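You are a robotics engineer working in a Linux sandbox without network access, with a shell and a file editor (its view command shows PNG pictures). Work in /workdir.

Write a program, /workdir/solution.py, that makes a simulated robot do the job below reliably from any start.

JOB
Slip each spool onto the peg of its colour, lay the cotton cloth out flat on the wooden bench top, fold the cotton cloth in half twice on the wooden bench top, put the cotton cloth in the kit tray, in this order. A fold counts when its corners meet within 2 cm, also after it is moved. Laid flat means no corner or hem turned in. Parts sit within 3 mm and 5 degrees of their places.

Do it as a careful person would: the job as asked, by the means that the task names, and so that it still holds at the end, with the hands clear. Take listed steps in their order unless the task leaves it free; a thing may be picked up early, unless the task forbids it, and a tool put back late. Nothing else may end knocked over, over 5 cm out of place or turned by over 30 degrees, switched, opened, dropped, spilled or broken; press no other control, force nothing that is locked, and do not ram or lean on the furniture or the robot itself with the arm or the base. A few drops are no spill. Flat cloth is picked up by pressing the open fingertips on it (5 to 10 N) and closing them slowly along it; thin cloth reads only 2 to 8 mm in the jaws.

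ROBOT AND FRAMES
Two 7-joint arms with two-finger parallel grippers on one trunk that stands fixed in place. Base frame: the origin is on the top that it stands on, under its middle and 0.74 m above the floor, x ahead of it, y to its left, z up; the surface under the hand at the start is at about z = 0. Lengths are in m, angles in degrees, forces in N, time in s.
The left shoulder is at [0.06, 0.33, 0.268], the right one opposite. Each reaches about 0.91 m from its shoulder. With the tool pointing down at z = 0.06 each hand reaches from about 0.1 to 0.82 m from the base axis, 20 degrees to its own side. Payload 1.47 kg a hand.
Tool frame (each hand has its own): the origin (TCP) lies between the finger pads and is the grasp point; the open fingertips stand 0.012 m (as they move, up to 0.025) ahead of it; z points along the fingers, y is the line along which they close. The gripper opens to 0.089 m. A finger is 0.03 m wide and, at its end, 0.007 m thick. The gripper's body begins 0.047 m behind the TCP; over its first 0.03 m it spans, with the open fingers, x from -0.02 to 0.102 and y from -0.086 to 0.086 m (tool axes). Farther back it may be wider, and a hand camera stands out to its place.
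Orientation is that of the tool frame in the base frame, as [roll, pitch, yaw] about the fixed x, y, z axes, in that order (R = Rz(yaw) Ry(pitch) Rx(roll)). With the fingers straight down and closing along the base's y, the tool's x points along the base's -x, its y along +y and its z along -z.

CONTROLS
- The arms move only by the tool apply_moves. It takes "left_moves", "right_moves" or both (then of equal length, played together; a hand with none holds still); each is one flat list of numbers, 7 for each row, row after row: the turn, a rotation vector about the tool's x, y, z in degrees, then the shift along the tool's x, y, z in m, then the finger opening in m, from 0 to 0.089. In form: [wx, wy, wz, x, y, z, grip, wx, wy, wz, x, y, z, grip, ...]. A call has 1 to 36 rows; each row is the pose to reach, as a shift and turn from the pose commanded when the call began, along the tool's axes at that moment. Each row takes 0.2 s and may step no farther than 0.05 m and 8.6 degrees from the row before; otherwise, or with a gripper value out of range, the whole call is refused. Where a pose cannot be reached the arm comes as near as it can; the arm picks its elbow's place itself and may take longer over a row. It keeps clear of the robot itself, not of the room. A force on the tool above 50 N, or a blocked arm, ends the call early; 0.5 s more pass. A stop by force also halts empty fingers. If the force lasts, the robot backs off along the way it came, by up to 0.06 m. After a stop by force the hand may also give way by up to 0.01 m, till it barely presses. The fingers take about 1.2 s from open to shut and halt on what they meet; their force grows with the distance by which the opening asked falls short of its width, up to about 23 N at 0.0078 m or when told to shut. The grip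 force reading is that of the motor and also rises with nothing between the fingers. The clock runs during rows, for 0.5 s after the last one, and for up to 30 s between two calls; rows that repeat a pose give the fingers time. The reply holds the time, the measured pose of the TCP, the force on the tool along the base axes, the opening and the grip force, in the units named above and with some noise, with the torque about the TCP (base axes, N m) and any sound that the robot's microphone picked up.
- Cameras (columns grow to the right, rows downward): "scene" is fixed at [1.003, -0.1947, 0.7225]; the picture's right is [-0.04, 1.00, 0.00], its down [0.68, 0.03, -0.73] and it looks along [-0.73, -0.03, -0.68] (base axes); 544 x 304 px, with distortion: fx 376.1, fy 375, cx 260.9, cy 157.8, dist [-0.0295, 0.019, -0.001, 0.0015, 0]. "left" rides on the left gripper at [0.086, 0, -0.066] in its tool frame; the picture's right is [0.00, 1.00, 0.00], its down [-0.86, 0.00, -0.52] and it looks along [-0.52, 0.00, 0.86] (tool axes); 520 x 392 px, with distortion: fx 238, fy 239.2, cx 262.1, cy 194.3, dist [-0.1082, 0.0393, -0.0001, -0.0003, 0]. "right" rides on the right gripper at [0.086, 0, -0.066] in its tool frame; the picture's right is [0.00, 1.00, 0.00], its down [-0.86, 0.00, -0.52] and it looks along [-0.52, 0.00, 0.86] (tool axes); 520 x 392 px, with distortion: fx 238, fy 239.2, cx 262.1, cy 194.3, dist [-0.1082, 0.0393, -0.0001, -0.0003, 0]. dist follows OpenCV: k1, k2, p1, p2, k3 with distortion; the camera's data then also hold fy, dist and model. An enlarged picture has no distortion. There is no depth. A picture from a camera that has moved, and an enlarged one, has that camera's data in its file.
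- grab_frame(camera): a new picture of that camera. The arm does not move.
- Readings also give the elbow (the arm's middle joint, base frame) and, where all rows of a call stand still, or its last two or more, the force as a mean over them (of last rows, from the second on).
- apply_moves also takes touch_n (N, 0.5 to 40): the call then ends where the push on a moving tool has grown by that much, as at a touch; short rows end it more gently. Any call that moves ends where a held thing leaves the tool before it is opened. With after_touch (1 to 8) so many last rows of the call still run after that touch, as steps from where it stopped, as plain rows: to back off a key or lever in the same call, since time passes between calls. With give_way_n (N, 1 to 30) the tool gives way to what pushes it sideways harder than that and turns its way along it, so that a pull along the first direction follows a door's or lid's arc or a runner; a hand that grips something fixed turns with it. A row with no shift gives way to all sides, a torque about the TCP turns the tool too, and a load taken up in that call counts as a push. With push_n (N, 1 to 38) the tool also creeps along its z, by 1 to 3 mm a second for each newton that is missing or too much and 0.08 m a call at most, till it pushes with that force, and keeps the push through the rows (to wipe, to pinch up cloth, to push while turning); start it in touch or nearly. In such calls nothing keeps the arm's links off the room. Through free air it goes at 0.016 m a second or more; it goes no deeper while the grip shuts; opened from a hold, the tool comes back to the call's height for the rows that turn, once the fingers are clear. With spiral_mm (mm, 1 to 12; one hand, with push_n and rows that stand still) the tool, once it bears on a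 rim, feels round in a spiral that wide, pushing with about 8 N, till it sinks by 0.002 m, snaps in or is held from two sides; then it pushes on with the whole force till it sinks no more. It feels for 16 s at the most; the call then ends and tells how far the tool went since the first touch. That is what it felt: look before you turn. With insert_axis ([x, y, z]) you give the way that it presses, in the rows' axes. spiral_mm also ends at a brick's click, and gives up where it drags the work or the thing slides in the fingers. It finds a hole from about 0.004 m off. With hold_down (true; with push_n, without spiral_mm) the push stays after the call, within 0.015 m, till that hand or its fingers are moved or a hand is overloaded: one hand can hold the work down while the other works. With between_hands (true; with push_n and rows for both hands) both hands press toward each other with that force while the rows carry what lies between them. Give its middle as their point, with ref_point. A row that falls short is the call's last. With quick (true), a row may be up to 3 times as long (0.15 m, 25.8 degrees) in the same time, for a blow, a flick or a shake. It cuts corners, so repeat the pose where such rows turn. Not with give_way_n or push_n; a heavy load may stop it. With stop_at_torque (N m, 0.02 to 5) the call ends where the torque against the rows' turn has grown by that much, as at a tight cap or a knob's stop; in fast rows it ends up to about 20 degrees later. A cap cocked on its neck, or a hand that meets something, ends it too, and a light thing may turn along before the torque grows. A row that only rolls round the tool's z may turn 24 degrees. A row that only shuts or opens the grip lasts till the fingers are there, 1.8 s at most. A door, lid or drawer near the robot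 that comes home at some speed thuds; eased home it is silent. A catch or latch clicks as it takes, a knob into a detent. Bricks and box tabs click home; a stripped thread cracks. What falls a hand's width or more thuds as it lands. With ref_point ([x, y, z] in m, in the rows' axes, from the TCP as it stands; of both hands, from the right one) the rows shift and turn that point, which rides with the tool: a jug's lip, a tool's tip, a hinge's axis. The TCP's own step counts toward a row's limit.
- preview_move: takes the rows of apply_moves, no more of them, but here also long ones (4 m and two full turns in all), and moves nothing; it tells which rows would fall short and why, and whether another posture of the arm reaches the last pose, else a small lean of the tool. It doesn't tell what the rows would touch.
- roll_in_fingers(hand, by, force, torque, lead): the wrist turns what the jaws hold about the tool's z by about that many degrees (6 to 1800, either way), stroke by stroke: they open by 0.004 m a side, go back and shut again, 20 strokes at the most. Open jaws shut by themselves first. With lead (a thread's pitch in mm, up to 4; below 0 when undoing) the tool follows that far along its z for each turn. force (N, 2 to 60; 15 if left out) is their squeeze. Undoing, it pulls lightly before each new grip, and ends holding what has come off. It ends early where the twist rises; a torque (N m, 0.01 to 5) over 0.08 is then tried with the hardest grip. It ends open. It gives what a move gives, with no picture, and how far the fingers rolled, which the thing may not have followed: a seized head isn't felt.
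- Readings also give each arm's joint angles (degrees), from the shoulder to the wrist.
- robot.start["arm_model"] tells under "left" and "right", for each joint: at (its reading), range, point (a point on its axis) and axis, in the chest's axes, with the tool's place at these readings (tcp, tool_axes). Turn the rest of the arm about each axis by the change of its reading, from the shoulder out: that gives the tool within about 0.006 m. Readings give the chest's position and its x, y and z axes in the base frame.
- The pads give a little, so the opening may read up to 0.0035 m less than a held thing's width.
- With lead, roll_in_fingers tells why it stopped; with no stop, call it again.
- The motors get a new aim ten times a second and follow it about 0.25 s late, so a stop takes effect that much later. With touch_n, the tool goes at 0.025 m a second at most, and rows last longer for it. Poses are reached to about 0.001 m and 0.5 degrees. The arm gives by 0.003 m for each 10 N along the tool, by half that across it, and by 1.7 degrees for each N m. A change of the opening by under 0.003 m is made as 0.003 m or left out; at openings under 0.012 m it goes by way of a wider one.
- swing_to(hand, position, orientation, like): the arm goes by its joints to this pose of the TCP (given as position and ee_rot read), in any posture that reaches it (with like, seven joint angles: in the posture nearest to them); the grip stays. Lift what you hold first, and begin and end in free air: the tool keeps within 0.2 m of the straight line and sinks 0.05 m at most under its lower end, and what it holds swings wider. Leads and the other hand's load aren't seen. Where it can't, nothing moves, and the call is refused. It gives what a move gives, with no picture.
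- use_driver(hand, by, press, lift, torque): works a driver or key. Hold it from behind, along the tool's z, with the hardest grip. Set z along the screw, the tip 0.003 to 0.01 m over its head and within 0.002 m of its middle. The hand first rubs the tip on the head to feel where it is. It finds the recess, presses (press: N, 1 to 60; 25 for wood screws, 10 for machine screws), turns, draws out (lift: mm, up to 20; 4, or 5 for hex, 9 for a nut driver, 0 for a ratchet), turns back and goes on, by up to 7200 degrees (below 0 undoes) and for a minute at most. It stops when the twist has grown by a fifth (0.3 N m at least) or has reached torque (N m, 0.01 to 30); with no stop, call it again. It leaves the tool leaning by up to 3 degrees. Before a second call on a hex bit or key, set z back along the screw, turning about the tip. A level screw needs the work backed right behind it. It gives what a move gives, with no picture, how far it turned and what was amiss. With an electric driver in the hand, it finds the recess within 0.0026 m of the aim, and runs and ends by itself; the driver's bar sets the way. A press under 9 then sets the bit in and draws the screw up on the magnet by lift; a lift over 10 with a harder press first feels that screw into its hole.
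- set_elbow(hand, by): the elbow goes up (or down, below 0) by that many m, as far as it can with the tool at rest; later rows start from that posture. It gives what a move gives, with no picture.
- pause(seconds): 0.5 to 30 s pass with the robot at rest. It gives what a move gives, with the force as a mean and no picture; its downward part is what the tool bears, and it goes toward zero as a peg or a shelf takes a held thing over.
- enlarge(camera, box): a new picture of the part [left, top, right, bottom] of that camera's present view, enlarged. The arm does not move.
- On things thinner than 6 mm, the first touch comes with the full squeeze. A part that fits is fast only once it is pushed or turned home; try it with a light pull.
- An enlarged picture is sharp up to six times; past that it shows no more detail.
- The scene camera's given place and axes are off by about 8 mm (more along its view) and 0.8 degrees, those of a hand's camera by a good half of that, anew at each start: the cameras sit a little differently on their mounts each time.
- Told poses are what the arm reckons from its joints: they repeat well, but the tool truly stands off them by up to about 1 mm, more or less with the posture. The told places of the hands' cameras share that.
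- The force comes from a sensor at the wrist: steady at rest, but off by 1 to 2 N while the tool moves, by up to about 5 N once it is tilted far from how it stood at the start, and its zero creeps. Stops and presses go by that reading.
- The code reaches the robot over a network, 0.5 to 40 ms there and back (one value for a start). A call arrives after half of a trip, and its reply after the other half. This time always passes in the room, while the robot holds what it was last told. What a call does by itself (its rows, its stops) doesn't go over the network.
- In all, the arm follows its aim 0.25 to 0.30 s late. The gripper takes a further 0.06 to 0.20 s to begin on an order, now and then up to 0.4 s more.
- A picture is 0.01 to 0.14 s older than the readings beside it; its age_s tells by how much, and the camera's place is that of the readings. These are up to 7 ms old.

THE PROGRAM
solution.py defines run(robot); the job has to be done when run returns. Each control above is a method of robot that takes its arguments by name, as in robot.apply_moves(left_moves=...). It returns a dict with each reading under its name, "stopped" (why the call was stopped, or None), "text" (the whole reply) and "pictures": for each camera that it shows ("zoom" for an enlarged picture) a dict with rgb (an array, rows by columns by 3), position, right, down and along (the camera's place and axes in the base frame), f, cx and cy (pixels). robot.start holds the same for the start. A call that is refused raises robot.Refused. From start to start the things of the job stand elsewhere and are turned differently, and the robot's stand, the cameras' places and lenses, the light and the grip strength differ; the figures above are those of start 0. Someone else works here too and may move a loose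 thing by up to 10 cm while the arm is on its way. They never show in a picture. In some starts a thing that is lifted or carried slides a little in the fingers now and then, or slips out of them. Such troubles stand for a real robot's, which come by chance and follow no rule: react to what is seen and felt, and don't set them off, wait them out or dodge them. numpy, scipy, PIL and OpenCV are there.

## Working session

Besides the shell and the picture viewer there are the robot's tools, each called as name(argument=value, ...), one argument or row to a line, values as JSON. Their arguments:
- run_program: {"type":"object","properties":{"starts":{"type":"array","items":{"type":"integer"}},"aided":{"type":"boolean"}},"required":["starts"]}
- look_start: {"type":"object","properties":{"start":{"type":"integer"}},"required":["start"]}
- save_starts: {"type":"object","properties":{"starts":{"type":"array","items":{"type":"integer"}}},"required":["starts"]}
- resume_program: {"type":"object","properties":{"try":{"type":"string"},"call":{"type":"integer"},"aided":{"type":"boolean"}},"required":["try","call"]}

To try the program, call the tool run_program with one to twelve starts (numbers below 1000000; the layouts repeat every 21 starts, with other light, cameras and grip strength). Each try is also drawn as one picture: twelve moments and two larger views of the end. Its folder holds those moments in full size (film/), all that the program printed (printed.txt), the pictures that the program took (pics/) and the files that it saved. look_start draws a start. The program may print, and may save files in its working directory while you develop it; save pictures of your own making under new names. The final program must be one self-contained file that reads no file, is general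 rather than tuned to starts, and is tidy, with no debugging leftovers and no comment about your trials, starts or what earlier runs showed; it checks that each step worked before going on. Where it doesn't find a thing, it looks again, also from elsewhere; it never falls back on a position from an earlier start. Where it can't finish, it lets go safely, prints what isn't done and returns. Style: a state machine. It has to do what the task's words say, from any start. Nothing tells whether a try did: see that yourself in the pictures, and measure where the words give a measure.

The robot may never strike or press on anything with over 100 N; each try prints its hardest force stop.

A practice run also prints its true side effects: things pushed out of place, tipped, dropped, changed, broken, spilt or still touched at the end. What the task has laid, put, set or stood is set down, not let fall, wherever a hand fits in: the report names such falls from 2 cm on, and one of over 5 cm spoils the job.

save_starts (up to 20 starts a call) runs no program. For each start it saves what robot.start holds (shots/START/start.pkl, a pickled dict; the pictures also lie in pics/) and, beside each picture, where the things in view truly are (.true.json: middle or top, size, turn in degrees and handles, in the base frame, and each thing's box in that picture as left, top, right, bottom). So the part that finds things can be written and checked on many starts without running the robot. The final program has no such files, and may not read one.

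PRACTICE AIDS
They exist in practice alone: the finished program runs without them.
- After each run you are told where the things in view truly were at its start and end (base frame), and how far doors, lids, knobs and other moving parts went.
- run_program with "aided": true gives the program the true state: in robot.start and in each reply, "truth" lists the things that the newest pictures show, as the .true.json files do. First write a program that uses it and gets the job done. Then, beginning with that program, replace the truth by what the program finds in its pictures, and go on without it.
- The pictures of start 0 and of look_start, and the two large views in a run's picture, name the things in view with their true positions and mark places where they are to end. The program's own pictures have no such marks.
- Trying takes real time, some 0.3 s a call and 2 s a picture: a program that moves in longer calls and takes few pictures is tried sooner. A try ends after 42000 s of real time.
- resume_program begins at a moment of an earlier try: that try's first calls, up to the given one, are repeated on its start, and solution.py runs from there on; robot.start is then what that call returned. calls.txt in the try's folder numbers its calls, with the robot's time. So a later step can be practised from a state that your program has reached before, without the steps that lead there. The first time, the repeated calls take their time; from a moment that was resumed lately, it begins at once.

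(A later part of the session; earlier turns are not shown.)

```bash
cd /workdir; ls; wc -l src/*.py dev/*.py; cat dev/build.sh; cat src/e_bench.py
```

```text
dev
pics
runs
shots
solution.py
src
start0
   408 src/a_arms.py
   218 src/b_sight.py
   104 src/c_kit.py
   140 src/d_outline.py
   131 src/e_bench.py
    96 src/f_spools.py
   251 src/g_cloth.py
   220 src/h_folds.py
   109 src/i_job.py
     7 dev/dry.py
    24 dev/e1.py
   191 dev/e10.py
   189 dev/e11.py
   185 dev/e12.py
    41 dev/e13.py
   113 dev/e14.py
   123 dev/e15.py
   114 dev/e16.py
   118 dev/e17.py
   125 dev/e18.py
   103 dev/e19.py
    27 dev/e2.py
   135 dev/e20.py
    40 dev/e3.py
    25 dev/e4.py
    70 dev/e5.py
   115 dev/e6.py
   122 dev/e7.py
   156 dev/e8.py
   185 dev/e9.py
    99 dev/fake.py
    36 dev/fake_old.py
    14 dev/geo.py
    10 dev/hang.py
    10 dev/hang1.py
    91 dev/hooks.py
    55 dev/hooks_old.py
    31 dev/kin.py
    13 dev/lay.py
   105 dev/lib0.py
   102 dev/lib12.py
    17 dev/mont.py
    11 dev/notch.py
     8 dev/off.py
    10 dev/offs.py
    16 dev/sheet.py
    13 dev/spr.py
     8 dev/t1.py
    14 dev/t2.py
    12 dev/t3.py
    17 dev/t4.py
    12 dev/t5.py
    18 dev/t_cal.py
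    19 dev/tags.py
  1770 dev/try.py
    18 dev/vis.py
    26 dev/why.py
     9 dev/world.py
    15 dev/x.py
  6464 total
#!/bin/bash
# build.sh        -> dev/try.py (with hooks) ; build.sh dev -> solution.py with hooks ; build.sh final -> solution.py without
cd /workdir; cat src/*.py dev/hooks.py $2 > dev/try.py
[ "$1" = dev ] && cp dev/try.py solution.py
[ "$1" = final ] && cat src/*.py > solution.py
true


# ---------------------------------------------------------------- the workplace

class Workplace:
    """The bench, the tray and the cloth as last seen, and the ways to look at them."""
    SURVEY = [(0.45, 0.4, 0.28, -70, 0), (0.45, 0.28, 0.4, 0, 12), (0.48, 0.18, 0.28, 70, 0), (0.5, 0.16, 0.17, 40, 0)]

    def __init__(self, rig):
        self.rig, self.eyes = rig, Eyes(rig)
        self.front = self.tray = self.cloth_at = None

    def tour(self, poses, aside=0.0):
        """Pictures from both hands at each of these mirrored poses."""
        views = {hand: [] for hand in HANDS}
        for x, y, z, turn, lean in poses:
            if self.rig.reach({h: dict(p=[x + aside, (y + aside) * SIDE[h], z], yaw=180 + turn * SIDE[h], lean=(lean, 0), grip=OPEN, ease=True)
                               for h in HANDS}):
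                for hand in HANDS:
                    views[hand].append(self.eyes.wide(hand))
        return views

    def survey(self, aside):
        """Finds the tray, the cloth and the edges of the bench, and how the hand cameras sit on their mounts."""
        views = self.tour(self.SURVEY, aside)
        self.tray = self._any_tray(views['left'] + views['right'])
        for hand in HANDS:
            chart = Chart([0.42, 0.3 * SIDE[hand]], [0.3, 0.55], 0.002)
            fix = calibrate(views[hand], chart, self.tray.distance(chart.points) > 0.03)
            if fix is None:
                raise Trouble(f'the {hand} camera sees too little bare wood')
            self.eyes.fix[hand] = fix
            views[hand] = [view.refixed(fix) for view in views[hand]]
        self.front, self.rig.right_edge = bench_edges(views['right'], Chart([0.5, -0.5], [0.25, 0.5], 0.002))
        self.cloth_at = self._any_cloth(views['right'] + views['left'])

    def _any_tray(self, views):
        """The tray from these views, or else from a better look at where they show its coloured discs."""
        def better():
            discs = [point for view in views for point, _ in find_discs(view, view.middle(), 0.35)]
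            for turn in (0, 35, -35) if discs else ():
                yield self.look(np.median(discs, axis=0), 0.3, turn=turn)

        for view in itertools.chain(sorted(views, key=lambda view: -view.position[2])[:4], better()):
            tray = find_tray(view, view.middle(), 0.35, self.tray)
            if tray:
                return tray
        raise Trouble('the tray is not in view')

    def _any_cloth(self, views):
        seen = []
        for view in views:
            with contextlib.suppress(Trouble):
                seen.append(Cloth(view, view.middle(), 0.5))
        if not seen:
            raise Trouble('the cloth is not in view')
        return max(seen, key=lambda cloth: cloth.area).centre

    def room(self, points):
        """How far these points are inside the free part of the bench top."""
        points = np.asarray(points)
        posts = [np.linalg.norm(points - post, axis=-1) - 0.075 for post in [arm.base for arm in self.rig.arm.values()] + [(0, 0)]]
        return np.min([self.front - points[..., 0], points[..., 1] - self.rig.right_edge, self.tray.distance(points) - 0.004, *posts], axis=0)

    def strain(self, hand, points, near=0.24, far=0.66):
        """How far these points are outside the ring in which the hand works easily."""
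        radius = np.linalg.norm(points - self.rig.arm[hand].base, axis=-1)
        return np.maximum(near - radius, 0) + np.maximum(radius - far, 0)

    def stations(self, back, ahead, half, headings, cost):
        """Places and headings at which a strip from `back` to `ahead` lies on the free bench, the cheapest first."""
        centres = Chart([0.42, -0.15], [0.16, 0.4], 0.01).points.reshape(-1, 2)
        strip = np.array(list(itertools.product(np.linspace(back, ahead, 7), np.linspace(-half, half, 7))))
        found = []
        for heading in headings:
            room = self.room(centres[:, None] + strip @ [towards(heading), towards(heading + 90)]).min(1)
            costs = np.where(room < 0, np.inf, cost(centres, heading) + 2 * np.maximum(0.025 - room, 0))
            for _ in range(3):
                best = costs.argmin()
                if np.isfinite(costs[best]):
                    found.append((costs[best], centres[best], heading))
                costs[np.linalg.norm(centres - centres[best], axis=1) < 0.035] = np.inf
        return [station[1:] for station in sorted(found, key=lambda station: station[0])]

    def parked(self, hand, azimuth=5):
        heading = SIDE[hand] * azimuth
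        return dict(p=[*(self.rig.arm[hand].base + 0.42 * towards(heading)), 0.27], yaw=heading + 180, grip=OPEN)

    def alone(self, hand, way, *stages):
        """Takes one hand to this waypoint and parks the other clear of it and of the stages after it. Returns whether it did."""
        return any(self.rig.reach({hand: way, OTHER[hand]: self.parked(OTHER[hand], azimuth)}, *stages) for azimuth in (5, 30, 55))

    def look(self, centre, half, heading=None, turn=0, hand=None, grip=OPEN):
        """A picture from above of what lies within `half` of this place, square to `heading` if that is given."""
        hand = hand or ('left' if centre[1] > 0.05 else 'right')
        yaw = self.rig.arm[hand].azimuth(centre) + 180 + turn
        if heading is not None:
            yaw += (heading - yaw + 45) % 90 - 45
        height = np.clip(half / 0.46, 0.25, 0.53)
        for shift in (0, 0.04, -0.04, 0.08, -0.08, 0.12, -0.12, 0.16, 0.2, -0.2, 0.25):
            lean = (np.degrees(np.arctan2(shift, height)) - 17) * towards(yaw)
            tcp = [*(centre - shift * towards(yaw)), height] - tool_axes(yaw, *lean) @ self.eyes.mount[hand].position
            if self.alone(hand, dict(p=tcp, yaw=yaw, lean=lean, grip=grip)):
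                return self.eyes.close(hand, centre, half)
        raise Trouble('no place to look from')

    def see_tray(self, hand=None, grip=OPEN):
        for half, turn in ((0.2, 0), (0.3, 35), (0.3, -35)):
            view = self.look(self.tray.centre, half, turn=turn, hand=hand, grip=grip)
            tray = find_tray(view, self.tray.centre, half + 0.05, self.tray)
            if tray:
                self.tray = tray
                return view
        raise Trouble('the tray is not in view')

    def see_cloth(self, half=0.25, heading=None):
        """The cloth from above; where a part of it is out of sight, from elsewhere too."""
        seen = []
        for turn in (0, 0, 40, -40):
            view = self.look(self.cloth_at, half, heading, turn)
            try:
                seen.append(Cloth(view, self.cloth_at, half + 0.1))
            except Trouble:
                self.cloth_at = self._any_cloth(sum(self.tour(self.SURVEY[:3]).values(), []))
                continue
            self.cloth_at, half, heading = seen[-1].centre, min(half + 0.06, 0.3), None
            if not seen[-1].cut.any():
                return seen[-1]
        if not seen:
            raise Trouble('the cloth is not in view')
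        return max(seen, key=lambda cloth: cloth.area)
```

```bash
cd /workdir; cat src/a_arms.py; cat src/i_job.py
```

```text
"""Spools onto their pegs; cloth laid flat, folded twice and put in the kit tray."""
import collections
import contextlib
import copy
import itertools

import cv2
import numpy as np
from scipy import ndimage, optimize
from scipy.spatial.transform import Rotation

HANDS = ('left', 'right')
SIDE = {'left': 1, 'right': -1}
OTHER = {'left': 'right', 'right': 'left'}
OPEN = 0.089
DOWN = np.diag([-1.0, 1.0, -1.0])


# ---------------------------------------------------------------- small geometry

def unit(v):
    v = np.asarray(v, float)
    return v / max(np.linalg.norm(v), 1e-12)


def perp(v):
    return np.array([-v[1], v[0]])


def bearing(v):
    return float(np.degrees(np.arctan2(v[1], v[0])))


def towards(angle):
    return np.array([np.cos(np.radians(angle)), np.sin(np.radians(angle))])


def wrap(angle):
    return (angle + 180.0) % 360.0 - 180.0


def dist(a, b):
    return float(np.linalg.norm(np.asarray(a) - np.asarray(b)))


def turn_between(a, b):
    return float(np.degrees(np.arccos(np.clip((np.trace(a.T @ b) - 1) / 2, -1, 1))))


def tool_axes(yaw, lean_x=0.0, lean_y=0.0):
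    """Fingers down, the hand camera looking towards `yaw`; then the fingers lean towards x and y."""
    lean, turn = Rotation.from_rotvec([[lean_y, -lean_x, 0], [0, 0, yaw]], degrees=True).as_matrix()
    return lean @ turn @ DOWN


def fingertips(pose):
    """From the TCP to the middle between the fingertips, at the height of their lowest edge."""
    rot = tool_axes(*pose[3:6])
    ahead = 0.0245 - 0.0125 * np.clip((pose[6] - 0.035) / 0.054, 0, 1) ** 1.6
    return ahead * rot[:, 2] - [0, 0, 0.012 * abs(rot[2, 0]) + (pose[6] / 2 + 0.006) * abs(rot[2, 1])]


class Trouble(Exception):
    """A step did not go as planned; the state machine looks again and decides anew."""


# ---------------------------------------------------------------- the arms

class Arm:
    """Kinematics of one arm, and its shape as a set of balls."""
    RADII = np.array([.065, .065, .07, .055, .055, .055, .065, .06, .05, .05, .05, .055, .05, .06,
                      .048, .028, .04, .04, .036, .036, .034, .025, .022, .028, .028, .018, .018])
    HAND = slice(14, None)

    def __init__(self, hand, model, chest):
        self.hand = hand
        self.at = np.array(model['at'])
        self.low, self.high = np.array(model['range']).T
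        self.axis = np.array([unit(a) for a in model['axis']])
        self.point = np.array(model['point']) + chest
        self.tcp = np.array(model['tcp']) + chest
        self.tool = Rotation.from_matrix(np.array(model['tool_axes']).T).as_matrix()
        self.base = self.point[0, :2]

    def forward(self, q):
        turns = Rotation.from_rotvec(self.axis * (q - self.at)[:, None], degrees=True).as_matrix()
        rot, shift, points, axes = np.eye(3), np.zeros(3), [], []
        for turn, axis, point in zip(turns, self.axis, self.point):
            points.append(rot @ point + shift)
            axes.append(rot @ axis)
            shift = shift + rot @ (point - turn @ point)
            rot = rot @ turn
        return np.array(points), np.array(axes), rot @ self.tcp + shift, rot @ self.tool

    def inverse(self, q, position, rot, steps=12, spare=4):
        """The joints that reach the pose with the least motion from q, or None."""
        q = np.array(q, float)
        for _ in range(steps):
            points, axes, here, now = self.forward(q)
            error = np.r_[position - here, 0.3 * Rotation.from_matrix(rot @ now.T).as_rotvec()]
            if np.linalg.norm(error) < 5e-4:
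                return q if np.all((q > self.low + spare) & (q < self.high - spare)) else None
            jac = np.vstack([np.cross(axes, position - points).T, 0.3 * axes.T])
            step = np.degrees(jac.T @ np.linalg.solve(jac @ jac.T + 1e-5 * np.eye(6), error))
            q += step * min(1.0, 20 / np.abs(step).max())
        return None

    def balls(self, q, grip):
        points, axes, tcp, rot = self.forward(q)
        shoulder, upper, elbow, wrist = points[0], points[2], points[3], points[4]
        bend = wrist + axes[4] * ((elbow - wrist) @ axes[4])
        top = tcp + rot[:, 2] * ((wrist - tcp) @ rot[:, 2])
        links = [shoulder * [1, 1, 0.2], shoulder * [1, 1, 0.6], shoulder,
                 0.67 * shoulder + 0.33 * upper, 0.33 * shoulder + 0.67 * upper, upper, elbow, bend,
                 0.75 * bend + 0.25 * wrist, 0.5 * (bend + wrist), 0.25 * bend + 0.75 * wrist, wrist, top,
                 elbow + 0.09 * SIDE[self.hand] * axes[3]]
        half = grip / 2
        hand = np.array([[0, 0, -.19], [0, .04 * SIDE[self.hand], -.165], [0, .018, -.135], [0, -.018, -.135],
                         [0, .022, -.085], [0, -.022, -.085], [-.028, 0, -.11], [.093, 0, -.073], [.06, 0, -.1],
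                         [0, half + .018, -.04], [0, -half - .018, -.04], [0, half, .005], [0, -half, .005]])
        return np.vstack([links, tcp + hand @ rot.T])

    def azimuth(self, position):
        return bearing(position[:2] - self.base)

    def ease(self, pose, recline):
        """Leans the tool so that the arm is not stretched out, nor its upper part reclined by more than this."""
        pose = pose.copy()
        for _ in range(30):
            along = tool_axes(*pose[3:6])[:, 2]
            top = pose[:3] - 0.247 * along - self.point[0]
            out = unit(top[:2])
            wrist = np.array([np.linalg.norm(top[:2]), top[2]]) - 0.076 * unit([-along[2], along[:2] @ out])
            span = np.linalg.norm(wrist)
            opening = np.arccos(np.clip((span ** 2 - 0.0347) / (0.5954 * span), -1, 1))
            back = np.degrees(np.arctan2(wrist[1], wrist[0]) + opening) - 79.8
            if span > 0.632:
                pose[4:6] += 2 * out
            elif back > recline or span < 0.146:
                pose[4:6] -= 2 * out
            else:
                break
        return pose


class Rig:
    """Moves the two arms through waypoints, after playing each path through on the arm model.

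    A pose is [x, y, z, yaw, lean_x, lean_y, opening]. A waypoint is a dict of what changes:
    p (place), tip (place of the fingertips), z, by (shift), yaw, lean, grip; rows and step slow it down; ease lets the tool lean.
    """
    REAR_LIMIT = -0.175
    RACK_FRONT = 0.08
    ELBOW_SWAY = 0.14
    SWING_HEIGHT = 0.16
    POLE = np.array([[0.0, 0.0, z, r] for z, r in [(.04, .06), (.1, .06)] + [(z, .03) for z in np.arange(.15, .9, .04)]])

    def __init__(self, robot):
        self.robot = robot
        self.now = robot.start
        chest = np.array(self.now['chest position'])
        self.arm = {h: Arm(h, self.now['arm_model'][h], chest) for h in HANDS}
        self.grip = {h: min(self.width(h), OPEN) for h in HANDS}
        self.right_edge = -0.47

    def call(self, control, **arguments):
        try:
            reply = getattr(self.robot, control)(**arguments)
        except self.robot.Refused as refusal:
            raise Trouble(f'{control} was refused: {refusal}')
        if 'left_position' in reply:
            self.now = reply
        return reply

    def position(self, hand):
        return np.array(self.now[hand + '_position'], float)

    def axes(self, hand):
        return Rotation.from_euler('xyz', self.now[hand + '_ee_rot'], degrees=True).as_matrix()

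    def joints(self, hand):
        return np.array(self.now[hand + '_joint angles'], float)

    def force(self, hand):
        return np.array(self.now[hand + '_force'], float)

    def width(self, hand):
        return self.now[hand + '_width']

    def squeeze(self, hand):
        return self.now[hand + '_gripper_force']

    def pose(self, hand):
        rot = self.axes(hand)
        lean = unit(rot[:2, 2]) * np.degrees(np.arccos(np.clip(-rot[2, 2], -1, 1)))
        upright = DOWN @ tool_axes(0, *lean).T @ rot @ DOWN
        return np.array([*self.position(hand), bearing(upright[:, 0]), *lean, self.grip[hand]])

    def state(self):
        return {h: (self.pose(h), self.joints(h)) for h in HANDS}

    def _next_pose(self, hand, pose, way, recline):
        arm, goal = self.arm[hand], pose.copy()
        goal[:3] = np.add(way.get('p', way.get('tip', goal[:3])), way.get('by', 0.0))
        goal[2] = way.get('z', goal[2])
        goal[4:6] = way.get('lean', goal[4:6])
        goal[6] = way.get('grip', goal[6])
        goal[3] += wrap(way.get('yaw', goal[3]) - goal[3])
        for _ in range(2 if 'tip' in way else 1):
            if 'tip' in way:
                goal[:3] = np.array(way['tip']) - fingertips(goal)
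            if way.get('ease'):
                goal = arm.ease(goal, recline)
        if 'tip' in way:
            goal[:3] = np.array(way['tip']) - fingertips(goal)
        return goal

    def pose_at(self, hand, way, recline=29):
        """The pose at a waypoint, whatever the pose before it."""
        return self._next_pose(hand, np.r_[self.pose(hand)[:4], 0, 0, self.grip[hand]], way, recline)

    def gap(self, balls):
        """How far the arms are from each other, from the pole, from the wall and rack behind them and from swaying out."""
        radii = Arm.RADII
        gaps = [(np.linalg.norm(balls['left'][:, None] - balls['right'], axis=2) - radii[:, None] - radii).min()]
        beside = np.maximum(balls['right'][:, :2] - [self.RACK_FRONT, self.right_edge - 0.015], 0)
        gaps.append((np.linalg.norm(beside, axis=1) - radii).min())
        for own in balls.values():
            gaps.append((own[:, 0] - radii).min() - self.REAR_LIMIT)
            gaps.append(self.ELBOW_SWAY - abs((own[5, :2] - own[2, :2]) @ perp(unit(own[11, :2] - own[2, :2]))))
            gaps.append((np.linalg.norm(own[:, None] - self.POLE[:, :3], axis=2) - radii[:, None] - self.POLE[:, 3]).min())
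            gaps.append((np.linalg.norm(own[Arm.HAND, None] - own[:3], axis=2) - radii[Arm.HAND, None] - radii[:3]).min() + 0.015)
        return min(gaps)

    def plan(self, ways, state=None, margin=1.0):
        """Rows for the hands and the state after them, or None if the path cannot be followed safely.

        Paths are chosen with a full margin, so that small errors in the state do not bar them later.
        """
        ways = {h: [w] if isinstance(w, dict) else w for h, w in ways.items()}
        eased = any(way.get('ease') for own in ways.values() for way in own)
        for recline in (29, 21, 12) if eased else (29,):
            planned = self._play(ways, dict(state or self.state()), recline, margin)
            if planned:
                return planned
        return None

    def _play(self, ways, state, recline, margin, step=0.047, turn=7.7):
        balls = {h: self.arm[h].balls(state[h][1], state[h][0][6]) for h in HANDS}
        least = min(0.0, self.gap(balls) - 0.004) - 0.006 * (1 - margin)
        rows = {h: [] for h in ways}
        for index in range(max(map(len, ways.values()))):
            legs, count = {}, 1
            for hand, own in ways.items():
                way = own[index] if index < len(own) else {}
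                pose = state[hand][0]
                change = self._next_pose(hand, pose, way, recline) - pose
                swept = 10 * turn_between(*(tool_axes(*(pose + t * change)[3:6]) for t in (0.45, 0.55)))
                count = max(count, way.get('rows', 1), int(np.ceil(swept / turn)),
                            int(np.ceil(np.linalg.norm(change[:3]) / way.get('step', step))))
                legs[hand] = pose, change
            for k in range(1, count + 1):
                for hand, (pose, change) in legs.items():
                    row = pose + change * k / count
                    rows[hand].append(row)
                    if k % 2 == 0 or k == count:
                        q = self.arm[hand].inverse(state[hand][1], row[:3], tool_axes(*row[3:6]), spare=4 * margin)
                        if q is None:
                            return None
                        state[hand] = row, q
                        balls[hand] = self.arm[hand].balls(q, row[6])
                if (k % 2 == 0 or k == count) and self.gap(balls) < least:
                    return None
        return rows, state

    def can(self, *stages, state=None):
        """The state after these stages of waypoints, or None."""
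        state = state or self.state()
        for ways in stages:
            planned = self.plan(ways, state)
            if planned is None:
                return None
            state = planned[1]
        return state

    def move(self, ways, **options):
        """Follows the waypoints. Returns why the motion was stopped, or None."""
        planned = self.plan(ways) or self.plan(ways, margin=0.0)
        if planned is None:
            raise Trouble('no safe path')
        rows = planned[0]
        for first in range(0, len(next(iter(rows.values()))), 36):
            moves = {}
            for hand, own in rows.items():
                rot, here, flat = self.axes(hand), self.position(hand), []
                for row in own[first:first + 36]:
                    flat += [*Rotation.from_matrix(rot.T @ tool_axes(*row[3:6])).as_rotvec(degrees=True),
                             *(rot.T @ (row[:3] - here)), np.clip(row[6], 0, OPEN)]
                moves[hand + '_moves'] = [round(float(x), 5) for x in flat]
            stopped = self.call('apply_moves', **moves, **options)['stopped']
            for hand in rows:
                asked = moves[hand + '_moves'][-1]
                self.grip[hand] = min(self.width(hand), OPEN) if stopped and asked > 0.01 else asked
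            if stopped:
                return stopped
            if 'push_n' not in options:
                for hand, own in rows.items():
                    if dist(self.position(hand), own[first:first + 36][-1][:3]) > 0.015:
                        return 'the arm fell short'
        return None

    def go(self, ways, **options):
        stopped = self.move(ways, **options)
        if stopped:
            raise Trouble(stopped)

    def posture(self, hand, pose):
        """Joints for the pose with the elbow up, or None."""
        azimuth = self.arm[hand].azimuth(pose)
        seed = [-SIDE[hand] * azimuth, -15, 0, 125, 0, 65, SIDE[hand] * wrap(pose[3] - azimuth - 180)]
        return self.arm[hand].inverse(seed, pose[:3], tool_axes(*pose[3:6]), steps=25)

    def gap_in(self, state):
        return self.gap({h: self.arm[h].balls(q, pose[6]) for h, (pose, q) in state.items()})

    def stance(self, ways):
        """The state with the hands at these waypoints and the elbows up, or None if that is not safe."""
        for recline in (29, 21, 12) if any(way.get('ease') for way in ways.values()) else (29,):
            state = self.state()
            for hand, way in ways.items():
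                pose = self.pose_at(hand, way, recline)
                state[hand] = pose, self.posture(hand, pose)
            if all(q is not None for _, q in state.values()) and self.gap_in(state) >= 0:
                return state
        return None

    def _swung(self, swings, state):
        """The state after these swings, given as (hand, pose, joints), or None if one of them is not safe."""
        state = dict(state)
        least = min(0.0, self.gap_in(state) - 0.004)
        for hand, pose, last in swings:
            first = state[hand][1]
            for share in np.linspace(0.1, 1, 10):
                state[hand] = pose, first + share * (last - first)
                if self.gap_in(state) < least:
                    return None
        return state

    def swing(self, hand, pose, q):
        orientation = Rotation.from_matrix(tool_axes(*pose[3:6])).as_euler('xyz', degrees=True)
        reply = self.call('swing_to', hand=hand, position=pose[:3].tolist(), orientation=orientation.tolist(), like=q.tolist())
        if reply['stopped']:
            raise Trouble(reply['stopped'])

    def _lifts(self, hands, z):
        """Stages that take those of the hands up that are lower than z, and the state after them."""
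        stages, state = [], self.state()
        for hand in hands:
            if state[hand][0][2] < z - 0.01:
                outward = 0.04 * towards(self.arm[hand].azimuth(state[hand][0]))
                for more in ({}, dict(lean=(0, 0)), dict(by=[*-outward, 0]), dict(by=[*outward, 0])):
                    stage = {hand: dict(z=z, ease=True, **more)}
                    after = self.can(stage, state=state)
                    if after:
                        stages, state = stages + [stage], after
                        break
        return stages, state

    def rise(self, hands, z):
        for stage in self._lifts(hands, z)[0]:
            self.go(stage)

    def reach(self, ways, *stages):
        """Takes empty hands through free air to these waypoints, elbows up, if the stages can follow. Returns whether it did."""
        goal = self.stance(ways)
        if not goal or not self.can(*stages, state=goal):
            return False
        final = {h: dict(p=goal[h][0][:3], yaw=goal[h][0][3], lean=goal[h][0][4:6], grip=goal[h][0][6]) for h in ways}
        after = self.can(final)
        if not (after and all(np.abs(after[h][1] - goal[h][1]).max() < 14 for h in ways) and self.can(*stages, state=after)):
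            route = self._route(final, stages)
            if route is None:
                return False
            self.rise(final, self.SWING_HEIGHT)
            for swing in route:
                self.swing(*swing)
        final = {h: way for h, way in final.items() if dist(self.position(h), way['p']) > 0.003 or abs(self.grip[h] - way['grip']) > 0.002
                 or turn_between(self.axes(h), tool_axes(way['yaw'], *way['lean'])) > 2}
        if final:
            self.go(final)
        return True

    def _route(self, final, stages):
        """Swings that end near these waypoints, if need be by way of a roomy pose in front of the arm, or None."""
        state = self._lifts(final, self.SWING_HEIGHT)[1]
        roomy = {h: np.array([0.52, 0.33 * SIDE[h], 0.28, 180, 0, 0, self.grip[h]]) for h in final}
        for back in (0.0, 0.06, -0.06):
            near = self.stance({h: dict(way, by=[*(-back * towards(self.arm[h].azimuth(way['p']))), 0], z=max(way['p'][2], self.SWING_HEIGHT),
                                        ease=way['p'][2] < self.SWING_HEIGHT) for h, way in final.items()})
            if not near or not self.can(final, *stages, state=near):
                continue
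            moving = [h for h in final if np.abs(state[h][1] - near[h][1]).max() > 3]
            for count, order in itertools.product(range(len(moving) + 1), itertools.permutations(moving)):
                for detour in itertools.permutations(moving, count):
                    route = [(h, roomy[h], self.posture(h, roomy[h])) for h in detour] + [(h, *near[h]) for h in order]
                    if self._swung(route, state):
                        return route
        return None


# ---------------------------------------------------------------- the state machine

class Job:
    """Each state is a method that does one step and returns the name of the next state."""
    LIMITS = dict(survey=3, mount_spools=8, inspect=40, spread=9, smooth=9, fold_once=4, fold_twice=7, stow=4, finish=2)

    def __init__(self, robot):
        self.rig = Rig(robot)
        self.place = Workplace(self.rig)
        self.fingers = Fingers(self.rig, self.place)
        self.spreading, self.folding, self.stowing = (part(self.rig, self.place, self.fingers) for part in (Spreading, Folding, Stowing))
        self.visits = collections.Counter()
        self.cloth = self.corners = None
        self.folds, self.smooths_left, self.failures = 0, 0, 0
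        self.done = dict.fromkeys(('spools on their pegs', 'cloth folded twice', 'cloth in the tray'), False)

    def survey(self):
        self.place.survey(aside=0.03 * (self.visits['survey'] - 1))
        return 'mount_spools'

    def mount_spools(self):
        self.place.see_tray()
        tray = self.place.tray
        self.done['spools on their pegs'] = len(tray.filled) == len(tray.pegs)
        if self.done['spools on their pegs']:
            return 'inspect'
        if not tray.loose:
            raise Trouble('a spool is missing')
        spools = Spools(self.rig, self.place)
        while tray.loose:
            spools.mount(tray.loose.pop(0))
        return 'mount_spools'

    def inspect(self):
        """Looks at the cloth, checks the step before and picks the next one."""
        lead = self.folding.lead if self.folds else self.spreading.lead
        self.cloth = self.place.see_cloth((0.25, 0.24, 0.17)[self.folds], None if lead is None else bearing(lead))
        shape = [((0.341, 0.38), (0.341, 0.38), 0.009), ((0.16, 0.195), (0.335, 0.38), 0.016), ((0.14, 0.21), (0.14, 0.21), 0.035)][self.folds]
        self.corners = self.cloth.rectangle(*shape)
        if self.corners is None or self.failures >= 3:
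            if self.folds:
                self.folds, self.spreading.lead = 0, self.folding.lead
            self.done['cloth folded twice'] = False
            return 'smooth' if self.smooths_left else 'spread'
        self.smooths_left = 0
        if self.folds < 2:
            return ('fold_once', 'fold_twice')[self.folds]
        self.done['cloth folded twice'] = True
        self.done['cloth in the tray'] = self.place.tray.distance(self.cloth.outline).max() == 0
        return 'finish' if self.done['cloth in the tray'] else 'stow'

    def spread(self):
        self.failures = 0
        self.smooths_left = 2 if self.spreading.spread(self.cloth) else 0
        return 'inspect'

    def smooth(self):
        self.smooths_left -= 1
        if self.spreading.smooth(self.cloth):
            return 'inspect'
        self.smooths_left = 0
        return 'spread'

    def fold_once(self):
        self.folding.first(self.cloth, self.corners)
        self.folds, self.failures = 1, 0
        return 'inspect'

    def fold_twice(self):
        self.folding.second(self.corners)
        self.folds, self.failures = 2, 0
        return 'inspect'

    def stow(self):
        self.folding.closed_corner = self.stowing.stow(self.cloth, self.corners, self.folding.closed_corner)
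        return 'inspect'

    def finish(self):
        self.rig.reach({hand: self.place.parked(hand) for hand in HANDS})
        return None

    def recover(self, state):
        """Lets go of what is held, and returns the state to go on with."""
        self.failures += 1
        with contextlib.suppress(Trouble):
            if state in ('survey', 'mount_spools'):
                self.failures = 0
                self.rig.rise(HANDS, 0.13)
            else:
                self.fingers.let_go(self.spreading.home())
        return state if state in ('survey', 'mount_spools', 'finish') else 'inspect'

    def run(self):
        state = 'survey'
        while state and self.visits[state] < self.LIMITS[state]:
            self.visits[state] += 1
            try:
                state = getattr(self, state)()
            except Trouble as trouble:
                print(f'{state}: {trouble}')
                state = self.recover(state)
        missing = [part for part, done in self.done.items() if not done]
        print('Not done: ' + ', '.join(missing) if missing else 'The job is done.')


def run(robot):
    Job(robot).run()
```

```bash
cd /workdir; cat src/g_cloth.py src/f_spools.py
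```

```text
# ---------------------------------------------------------------- handling the cloth

def abreast(middle, heading, span, z, yaws, lean=(0, 0), splay=None, **more):
    """Waypoints for both hands, `span` apart along `heading` (from right to left); yaws count from that heading."""
    across = towards(heading)
    return {h: dict(p=[*(middle + SIDE[h] * across * span / 2), z], yaw=heading + yaws[h],
                    lean=np.array(lean) - SIDE[h] * (splay[h] if splay else 0) * across, **more) for h in HANDS}


def in_turn(*steps):
    return {hand: [step[hand] for step in steps] for hand in steps[0]}


def both(*ways):
    return {hand: list(ways) for hand in HANDS}


def at_height(way, z, **more):
    return dict(way, tip=[*way['tip'][:2], z], **more)


def leftwards(heading):
    """The heading square to this one that points to the left arm's side."""
    return wrap(heading + 90 if abs(wrap(heading)) <= 90 else heading - 90)


class Fingers:
    """Pinching cloth up from the bench, and letting go of it."""
    JAWS = 0.05
    ONE_LAYER = 0.0014

    def __init__(self, rig, place):
        self.rig, self.place = rig, place

    def grips(self, hand, spot, closing, jaws=JAWS):
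        """The ways to stand the open fingers on this spot, closing along this heading, each with its cost."""
        found, azimuth = [], self.rig.arm[hand].azimuth(spot)
        for yaw, lean in itertools.product((closing + 90, closing - 90), (0, 12, -12, 24, -24)):
            way = dict(tip=[*(spot + 0.008 * np.sign(lean) * towards(yaw)), 0.008], yaw=yaw, lean=lean * towards(yaw), grip=jaws)
            pose = self.rig.pose_at(hand, way)
            if self.rig.posture(hand, pose) is not None:
                found.append((abs(lean) / 12 + abs(wrap(yaw - azimuth - 180)) / 200, way))
        return sorted(found, key=lambda grip: grip[0])

    def stances(self, grips):
        """The safe ways to use one of these grips for each hand at once, the cheapest for each set of yaws."""
        found = {}
        for picks in sorted(itertools.product(*grips.values()), key=lambda picks: sum(cost for cost, _ in picks)):
            ways = {hand: way for hand, (_, way) in zip(grips, picks)}
            yaws = tuple(way['yaw'] for way in ways.values())
            state = yaws not in found and self.rig.stance(self.hover(ways))
            if state and self.rig.can(self.descent(ways), state=state):
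                found[yaws] = ways
        return list(found.values())

    @staticmethod
    def hover(ways):
        return {hand: at_height(way, 0.075, ease=True) for hand, way in ways.items()}

    @staticmethod
    def descent(ways):
        return {hand: [at_height(way, 0.022), way] for hand, way in ways.items()}

    def pinch(self, ways, deeper):
        """From above these waypoints, pinches the cloth up. A hand that stays empty tries again, shifted by `deeper`."""
        rig = self.rig
        for attempt in range(3):
            rig.go(self.descent(ways))
            rig.move({h: [dict(rows=5), dict(grip=0.0)] for h in ways}, push_n=7)
            if any(rig.width(h) > 0.018 for h in ways):
                rig.move({h: [dict(rows=2, grip=rig.width(h) * (rig.width(h) > 0.018)), dict(grip=0.0)] for h in ways}, push_n=7)
            rig.move({h: dict(by=[0, 0, 0.014], grip=0.0, rows=2) for h in ways})
            ways = {h: dict(way, tip=np.add(way['tip'], [*deeper[h], 0]), grip=way['grip'] + 0.006)
                    for h, way in ways.items() if rig.width(h) < self.ONE_LAYER}
            if not ways:
                return
            rig.move({h: [dict(grip=way['grip']), at_height(way, 0.03)] for h, way in ways.items()})
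        raise Trouble('the fingers did not get hold of the cloth')

    def check_hold(self, hands=HANDS):
        if any(self.rig.width(hand) < 0.001 for hand in hands):
            raise Trouble('the cloth slipped out of the fingers')

    def let_go(self, towards_place):
        """Lowers whatever cloth is still held onto the bench, opens the fingers and lifts the hands off."""
        rig = self.rig
        shut = [hand for hand in HANDS if rig.grip[hand] < 0.004]
        if shut:
            middle = np.mean([rig.position(hand) for hand in shut], axis=0)
            for share in (1, 0.5, 0) if middle[2] > 0.12 else ():
                ways = {h: [dict(by=[*(share * (towards_place - middle[:2])), 0], ease=True), dict(z=0.08, ease=True)] for h in shut}
                if rig.can(ways):
                    rig.move(ways)
                    break
            ways = {h: dict(z=0.034, step=0.005, ease=True) for h in shut}
            if rig.can(ways):
                rig.move(ways, touch_n=5)
            rig.move({hand: dict(grip=0.03, rows=2) for hand in shut})
        rig.rise(HANDS, 0.12)


class Spreading:
    """Lays the cloth flat: hangs it from the two corners of a hem, draws it onto the bench and smooths those corners out."""
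    TAUT = 0.327

    def __init__(self, rig, place, fingers):
        self.rig, self.place, self.fingers = rig, place, fingers
        self.lead = None

    def stations(self, heading):
        def cost(centres, turned):
            t, across = towards(turned), towards(leftwards(turned))
            strain = sum(weight * self.place.strain(hand, centres + s * t + SIDE[hand] * across * self.TAUT / 2)
                         for hand in HANDS for s, weight in ((-0.215, 0.5), (-0.147, 1), (0.147, 1)))
            return strain + 0.001 * abs(turned - heading) + 0.1 * np.linalg.norm(centres - [0.41, -0.07], axis=1)

        return self.place.stations(-0.205, 0.18, 0.18, heading + np.array([0, -8, 8, -15, 15, -25, 25]), cost)

    def home(self):
        stations = self.stations(0)
        if not stations:
            raise Trouble('no room for the cloth on the bench')
        return stations[0][0]

    @staticmethod
    def spot(corner, first):
        """Where to pinch the first or second corner of a hem, and the heading from there out over the hem."""
        bisector, turn = bearing(corner.inward + corner.onward), 45 if first else -45
        inset = 0.014 if corner.clean > 0.4 else 0.022
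        return corner.place + inset * towards(bisector - turn) + (Fingers.JAWS / 2 + 0.005) * towards(bisector + turn), bisector + turn + 180

    def spread(self, cloth):
        """Lays the cloth by its likeliest hem; if both hands cannot get at that, draws one corner nearer."""
        def worth(hem):
            outward = -perp(unit(hem[2].place - hem[1].place))
            return hem[0] - (0 if self.lead is None else 0.2 * outward @ self.lead)

        hems = sorted(cloth.hems(), key=worth, reverse=True)
        for hem in hems[:3]:
            if worth(hem) > worth(hems[0]) - 0.5 and self.lay_by(*hem[1:]):
                return True
        home, pulls = self.home(), []
        if hems:
            ends = self.share_out(*hems[0][1:])[1]
            for hand in sorted(HANDS, key=lambda h: -self.awkward(h, ends[h][0].place)):
                pulls.append((*ends[hand], home + [-0.04, 0.14 * SIDE[hand]]))
        pulls += [(corner, True, home) for corner in sorted(cloth.corners(), key=lambda corner: -corner.clean)]
        if not any(self.draw(*pull) for pull in pulls):
            raise Trouble('no corner of the cloth is in reach')
        return False

    def awkward(self, hand, place):
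        return self.place.strain(hand, place, 0.26, 0.6) + self.place.strain(OTHER[hand], place, 0.28, np.inf)

    @staticmethod
    def share_out(a, b):
        """The heading to lay the cloth in so that this hem leads, and the corner for each hand."""
        if b.place[1] > a.place[1]:
            return 0, dict(left=(b, False), right=(a, True))
        return 180, dict(left=(a, True), right=(b, False))

    def lay_by(self, a, b):
        rig, fingers = self.rig, self.fingers
        base_heading, ends = self.share_out(a, b)
        spots = {hand: self.spot(*ends[hand]) for hand in HANDS}
        span = np.clip(dist(spots['left'][0], spots['right'][0]), 0.19, 0.29)
        stances = fingers.stances({hand: fingers.grips(hand, *spots[hand]) for hand in HANDS})
        for (centre, heading), ways in itertools.product(self.stations(base_heading)[:10], stances):
            across, t = leftwards(heading), towards(heading)
            yaws = {h: ways[h]['yaw'] + heading - spots[h][1] - across for h in HANDS}
            hang = in_turn({h: dict(z=0.1, grip=0.0, ease=True) for h in HANDS}, abreast(centre - 0.06 * t, across, span, 0.375, yaws, ease=True))
            stretch = {'left': dict(by=[*((0.345 - span) * towards(across)), 0], ease=True)}
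            off = both(dict(grip=0.02, by=[*(0.008 * t), 0.002], rows=2), dict(by=[0, 0, 0.04]), dict(z=0.11, lean=(0, 0), ease=True))
            if rig.reach(fingers.hover(ways), fingers.descent(ways), hang, stretch, self.lay_path(centre, heading, yaws, self.TAUT), off):
                break
        else:
            return False
        fingers.pinch(ways, {h: 0.005 * unit(corner.inward + corner.onward) for h, (corner, _) in ends.items()})
        rig.go(hang)
        for force in (1.2, 2.5):
            fingers.check_hold()
            if span < 0.3:
                rig.move({'left': dict(by=[*((0.345 - span) * towards(across)), 0], ease=True)}, touch_n=force)
                span = dist(rig.position('left'), rig.position('right'))
        rig.go(self.lay_path(centre, heading, yaws, span - 0.003))
        rig.move(off)
        self.place.cloth_at, self.lead = centre, t
        return True

    @staticmethod
    def lay_path(centre, heading, yaws, span):
        def at(s, z, lean, **more):
            return abreast(centre + s * towards(heading), leftwards(heading), span, z, yaws, lean * towards(heading), ease=True, **more)

        return in_turn(at(-0.215, 0.365, 0, step=0.025), at(-0.215, 0.365, 0, rows=6), at(-0.195, 0.335, 0, step=0.02),
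                       at(-0.145, 0.305, 0, step=0.025), at(0.1, 0.075, 22, step=0.035), at(0.1, 0.028, 22, step=0.02))

    def draw(self, corner, first, target):
        """Draws a corner towards the target with one hand."""
        rig, fingers = self.rig, self.fingers
        inward = unit(corner.inward + corner.onward)
        spots = [self.spot(corner, first), self.spot(corner, not first), (corner.place + 0.03 * inward, bearing(inward) + 90)]
        t = unit(target - corner.place)
        end = corner.place + t * np.clip(0.6 * dist(target, corner.place), 0.1, 0.28)
        turn = np.clip(wrap(bearing(t) - bearing(-inward)), -50, 50)
        options = [(cost + 0.5 * rank, hand, way) for rank, spot in enumerate(spots) for hand in HANDS for cost, way in fingers.grips(hand, *spot)]
        for (_, hand, way), share in itertools.product(sorted(options, key=lambda option: option[0]), (1, 0)):
            yaw = way['yaw'] + share * turn
            path = {hand: [dict(z=0.07, grip=0.0, step=0.02, ease=True),
                           dict(p=[*(end - 0.04 * t), 0.07], yaw=yaw, lean=(0, 0), step=0.025, ease=True),
                           dict(p=[*end, 0.031], step=0.02, ease=True)]}
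            if self.place.alone(hand, fingers.hover({hand: way})[hand], fingers.descent({hand: way}), path):
                fingers.pinch({hand: way}, {hand: 0.005 * inward})
                rig.go(path)
                rig.move({hand: [dict(grip=0.025, rows=2), dict(z=0.11, ease=True)]})
                self.place.cloth_at, self.lead = (self.place.cloth_at + end) / 2, None
                return True
        return False

    def smooth(self, cloth):
        """Slides the leading corners to where they belong. Returns False if the cloth does not lie well enough for that."""
        rig, frame = self.rig, cloth.frame()
        if frame is None:
            return False
        corners, gaps = frame
        order = np.argsort(corners @ self.lead)
        rear = dict(zip(('right', 'left'), sorted(corners[order[:2]], key=lambda corner: corner[1])))
        across = unit(rear['left'] - rear['right'])
        t = unit(sum(way * np.sign(way @ self.lead) for way in (perp(across), cloth.stripes(cloth.centre, 0.15)[0])))
        ideal = {h: rear[h] + SIZE * t for h in HANDS}
        real = {h: cloth.outline[np.linalg.norm(cloth.outline - ideal[h], axis=1).argmin()] for h in HANDS}
        if gaps[order[:2]].max() > 0.012 or dist(*rear.values()) < 0.335 or max(dist(real[h], ideal[h]) for h in HANDS) > 0.085:
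            return False
        starts = {h: real[h] - 0.013 * t - 0.016 * SIDE[h] * across for h in HANDS}
        slides = {h: ideal[h] - real[h] + 0.005 * t + 0.004 * SIDE[h] * across for h in HANDS}
        slide = {h: [dict(rows=4), dict(by=[*slides[h], 0], step=0.008, rows=3)] for h in HANDS}
        off = both(dict(by=[0, 0, 0.02]), dict(z=0.11, ease=True))
        for turns in itertools.product((0, 180, 90, -90), repeat=2):
            ways = {}
            for h, turn in zip(HANDS, turns):
                yaw = bearing(-t * np.sign(t[0])) + turn
                leans = [rig.arm[h].ease(np.array([*spot, 0.03, yaw, 0, 0, 0]), 21)[4:6] for spot in (starts[h], starts[h] + slides[h])]
                ways[h] = dict(tip=[*starts[h], 0.007], yaw=yaw, lean=max(leans, key=np.linalg.norm), grip=0.006, step=0.03)
            if rig.reach(Fingers.hover(ways), Fingers.descent(ways), slide, off):
                rig.go(Fingers.descent(ways))
                rig.move(slide, push_n=4)
                rig.move(off)
                return True
        return False


# ---------------------------------------------------------------- putting spools on pegs

class Spools:
    """Heights here are those of the middle of the finger pads."""
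    LOOK, CARRY, OVER_PEG, HOLD = 0.135, 0.104, 0.09, 0.04
    SEATED = 0.06
    JAWS = 0.056
    TILTS = range(0, 33, 4)

    def __init__(self, rig, place):
        self.rig, self.place, self.eyes = rig, place, place.eyes
        self.hand = min(HANDS, key=lambda h: dist(rig.arm[h].base, place.tray.centre))

    def way(self, spot, z, tilt, **more):
        """The pads over this spot, with the fingers tilted towards the arm's base."""
        azimuth = self.rig.arm[self.hand].azimuth(spot)
        lean = -tilt * towards(azimuth)
        return dict(p=[*spot, z] - 0.012 * tool_axes(azimuth + 180, *lean)[:, 2], yaw=azimuth + 180, lean=lean, **more)

    def height(self):
        return self.rig.position(self.hand)[2] + 0.012 * self.rig.axes(self.hand)[2, 2]

    def tilt_for(self, *spots):
        """The least tilt with which the hand can go down at each of these spots in turn."""
        for tilt in self.TILTS:
            if self.rig.can({self.hand: [self.way(spot, z, tilt) for spot in spots for z in (self.CARRY, self.HOLD, self.CARRY + 0.01)]}):
                return tilt
        raise Trouble('a spool or its peg is out of reach')

    def holds(self):
        return self.rig.grip[self.hand] < 0.01 and 0.026 < self.rig.width(self.hand) < 0.04

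    def mount(self, spot):
        """Takes the spool that stands at about this spot to the peg of its colour."""
        rig, hand = self.rig, self.hand
        if not any(self.place.alone(hand, self.way(spot, self.LOOK, tilt, grip=self.JAWS)) for tilt in self.TILTS):
            raise Trouble('a spool is out of reach')
        view = self.eyes.close(hand, spot, 0.035, (TRAY_FLOOR, SPOOL_TOP))
        spot = min(find_spools(view, spot, 0.035), key=lambda seen: dist(seen, spot), default=None)
        colour = None if spot is None else twine_colour(view, spot)
        if colour is None:
            raise Trouble('the spool is not where it was')
        tilt = self.tilt_for(spot, self.place.tray.pegs[colour])
        rig.go({hand: [self.way(spot, self.CARRY, tilt), self.way(spot, 0.068, tilt, step=0.02)]})
        rig.go({hand: self.way(spot, self.HOLD, tilt, step=0.005)}, touch_n=7)
        rig.move({hand: dict(grip=0.0)})
        try:
            self.deliver(colour, tilt)
        except Trouble:
            self.put_down(tilt)
            raise
        rig.move({hand: dict(grip=0.045)})
        rig.go({hand: dict(z=self.CARRY + 0.012)})

    def deliver(self, colour, tilt):
        rig, hand = self.rig, self.hand
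        for _ in range(3):
            if not self.holds():
                raise Trouble('no spool in the fingers')
            peg = self.place.tray.pegs[colour]
            rig.go({hand: [dict(z=max(rig.position(hand)[2], self.CARRY + 0.012)), self.way(peg, self.CARRY, tilt)]})
            view = self.eyes.close(hand, peg, 0.04, (TRAY_FLOOR,))
            found = [seen for seen, own in find_discs(view, peg, 0.05) if own == colour]
            if not found:
                self.place.see_tray(hand, grip=0.0)
            elif self.slip_on(found[0], tilt):
                return
        raise Trouble('the spool does not go onto its peg')

    def slip_on(self, peg, tilt):
        rig, hand = self.rig, self.hand
        rig.go({hand: [self.way(peg, self.CARRY - 0.004, tilt), dict(rows=2)]})
        for force in (3, 9):
            if self.height() > self.SEATED:
                rig.move({hand: dict(z=0.05, step=0.004)}, touch_n=force)
        if self.height() > self.SEATED and self.holds():
            rig.move({hand: dict(rows=4)}, push_n=8, spiral_mm=5, insert_axis=(-rig.axes(hand)[2]).tolist())
        if self.HOLD + 0.004 < self.height() < 0.079:
            rig.move({hand: dict(z=0.05, step=0.004)}, touch_n=6)
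        return self.holds() and self.height() < self.SEATED

    def put_down(self, tilt):
        """Stands a spool that is still in the fingers on a free part of the tray's floor."""
        rig, hand, tray = self.rig, self.hand, self.place.tray
        if self.holds():
            spots = [tray.bay + 0.07 * (i * tray.along + j * tray.across) for i, j in itertools.product((-1, 0, 1), repeat=2)]
            spots.sort(key=lambda spot: -min([dist(spot, other) for other in tray.loose], default=0))
            for spot in spots:
                ways = [dict(z=max(rig.position(hand)[2], self.CARRY + 0.012)), self.way(spot, self.CARRY, tilt)]
                if rig.can({hand: ways}, {hand: dict(z=0.045)}):
                    rig.move({hand: ways})
                    break
            rig.move({hand: dict(z=0.045, step=0.005)}, touch_n=3)
        rig.move({hand: dict(grip=self.JAWS)})
```

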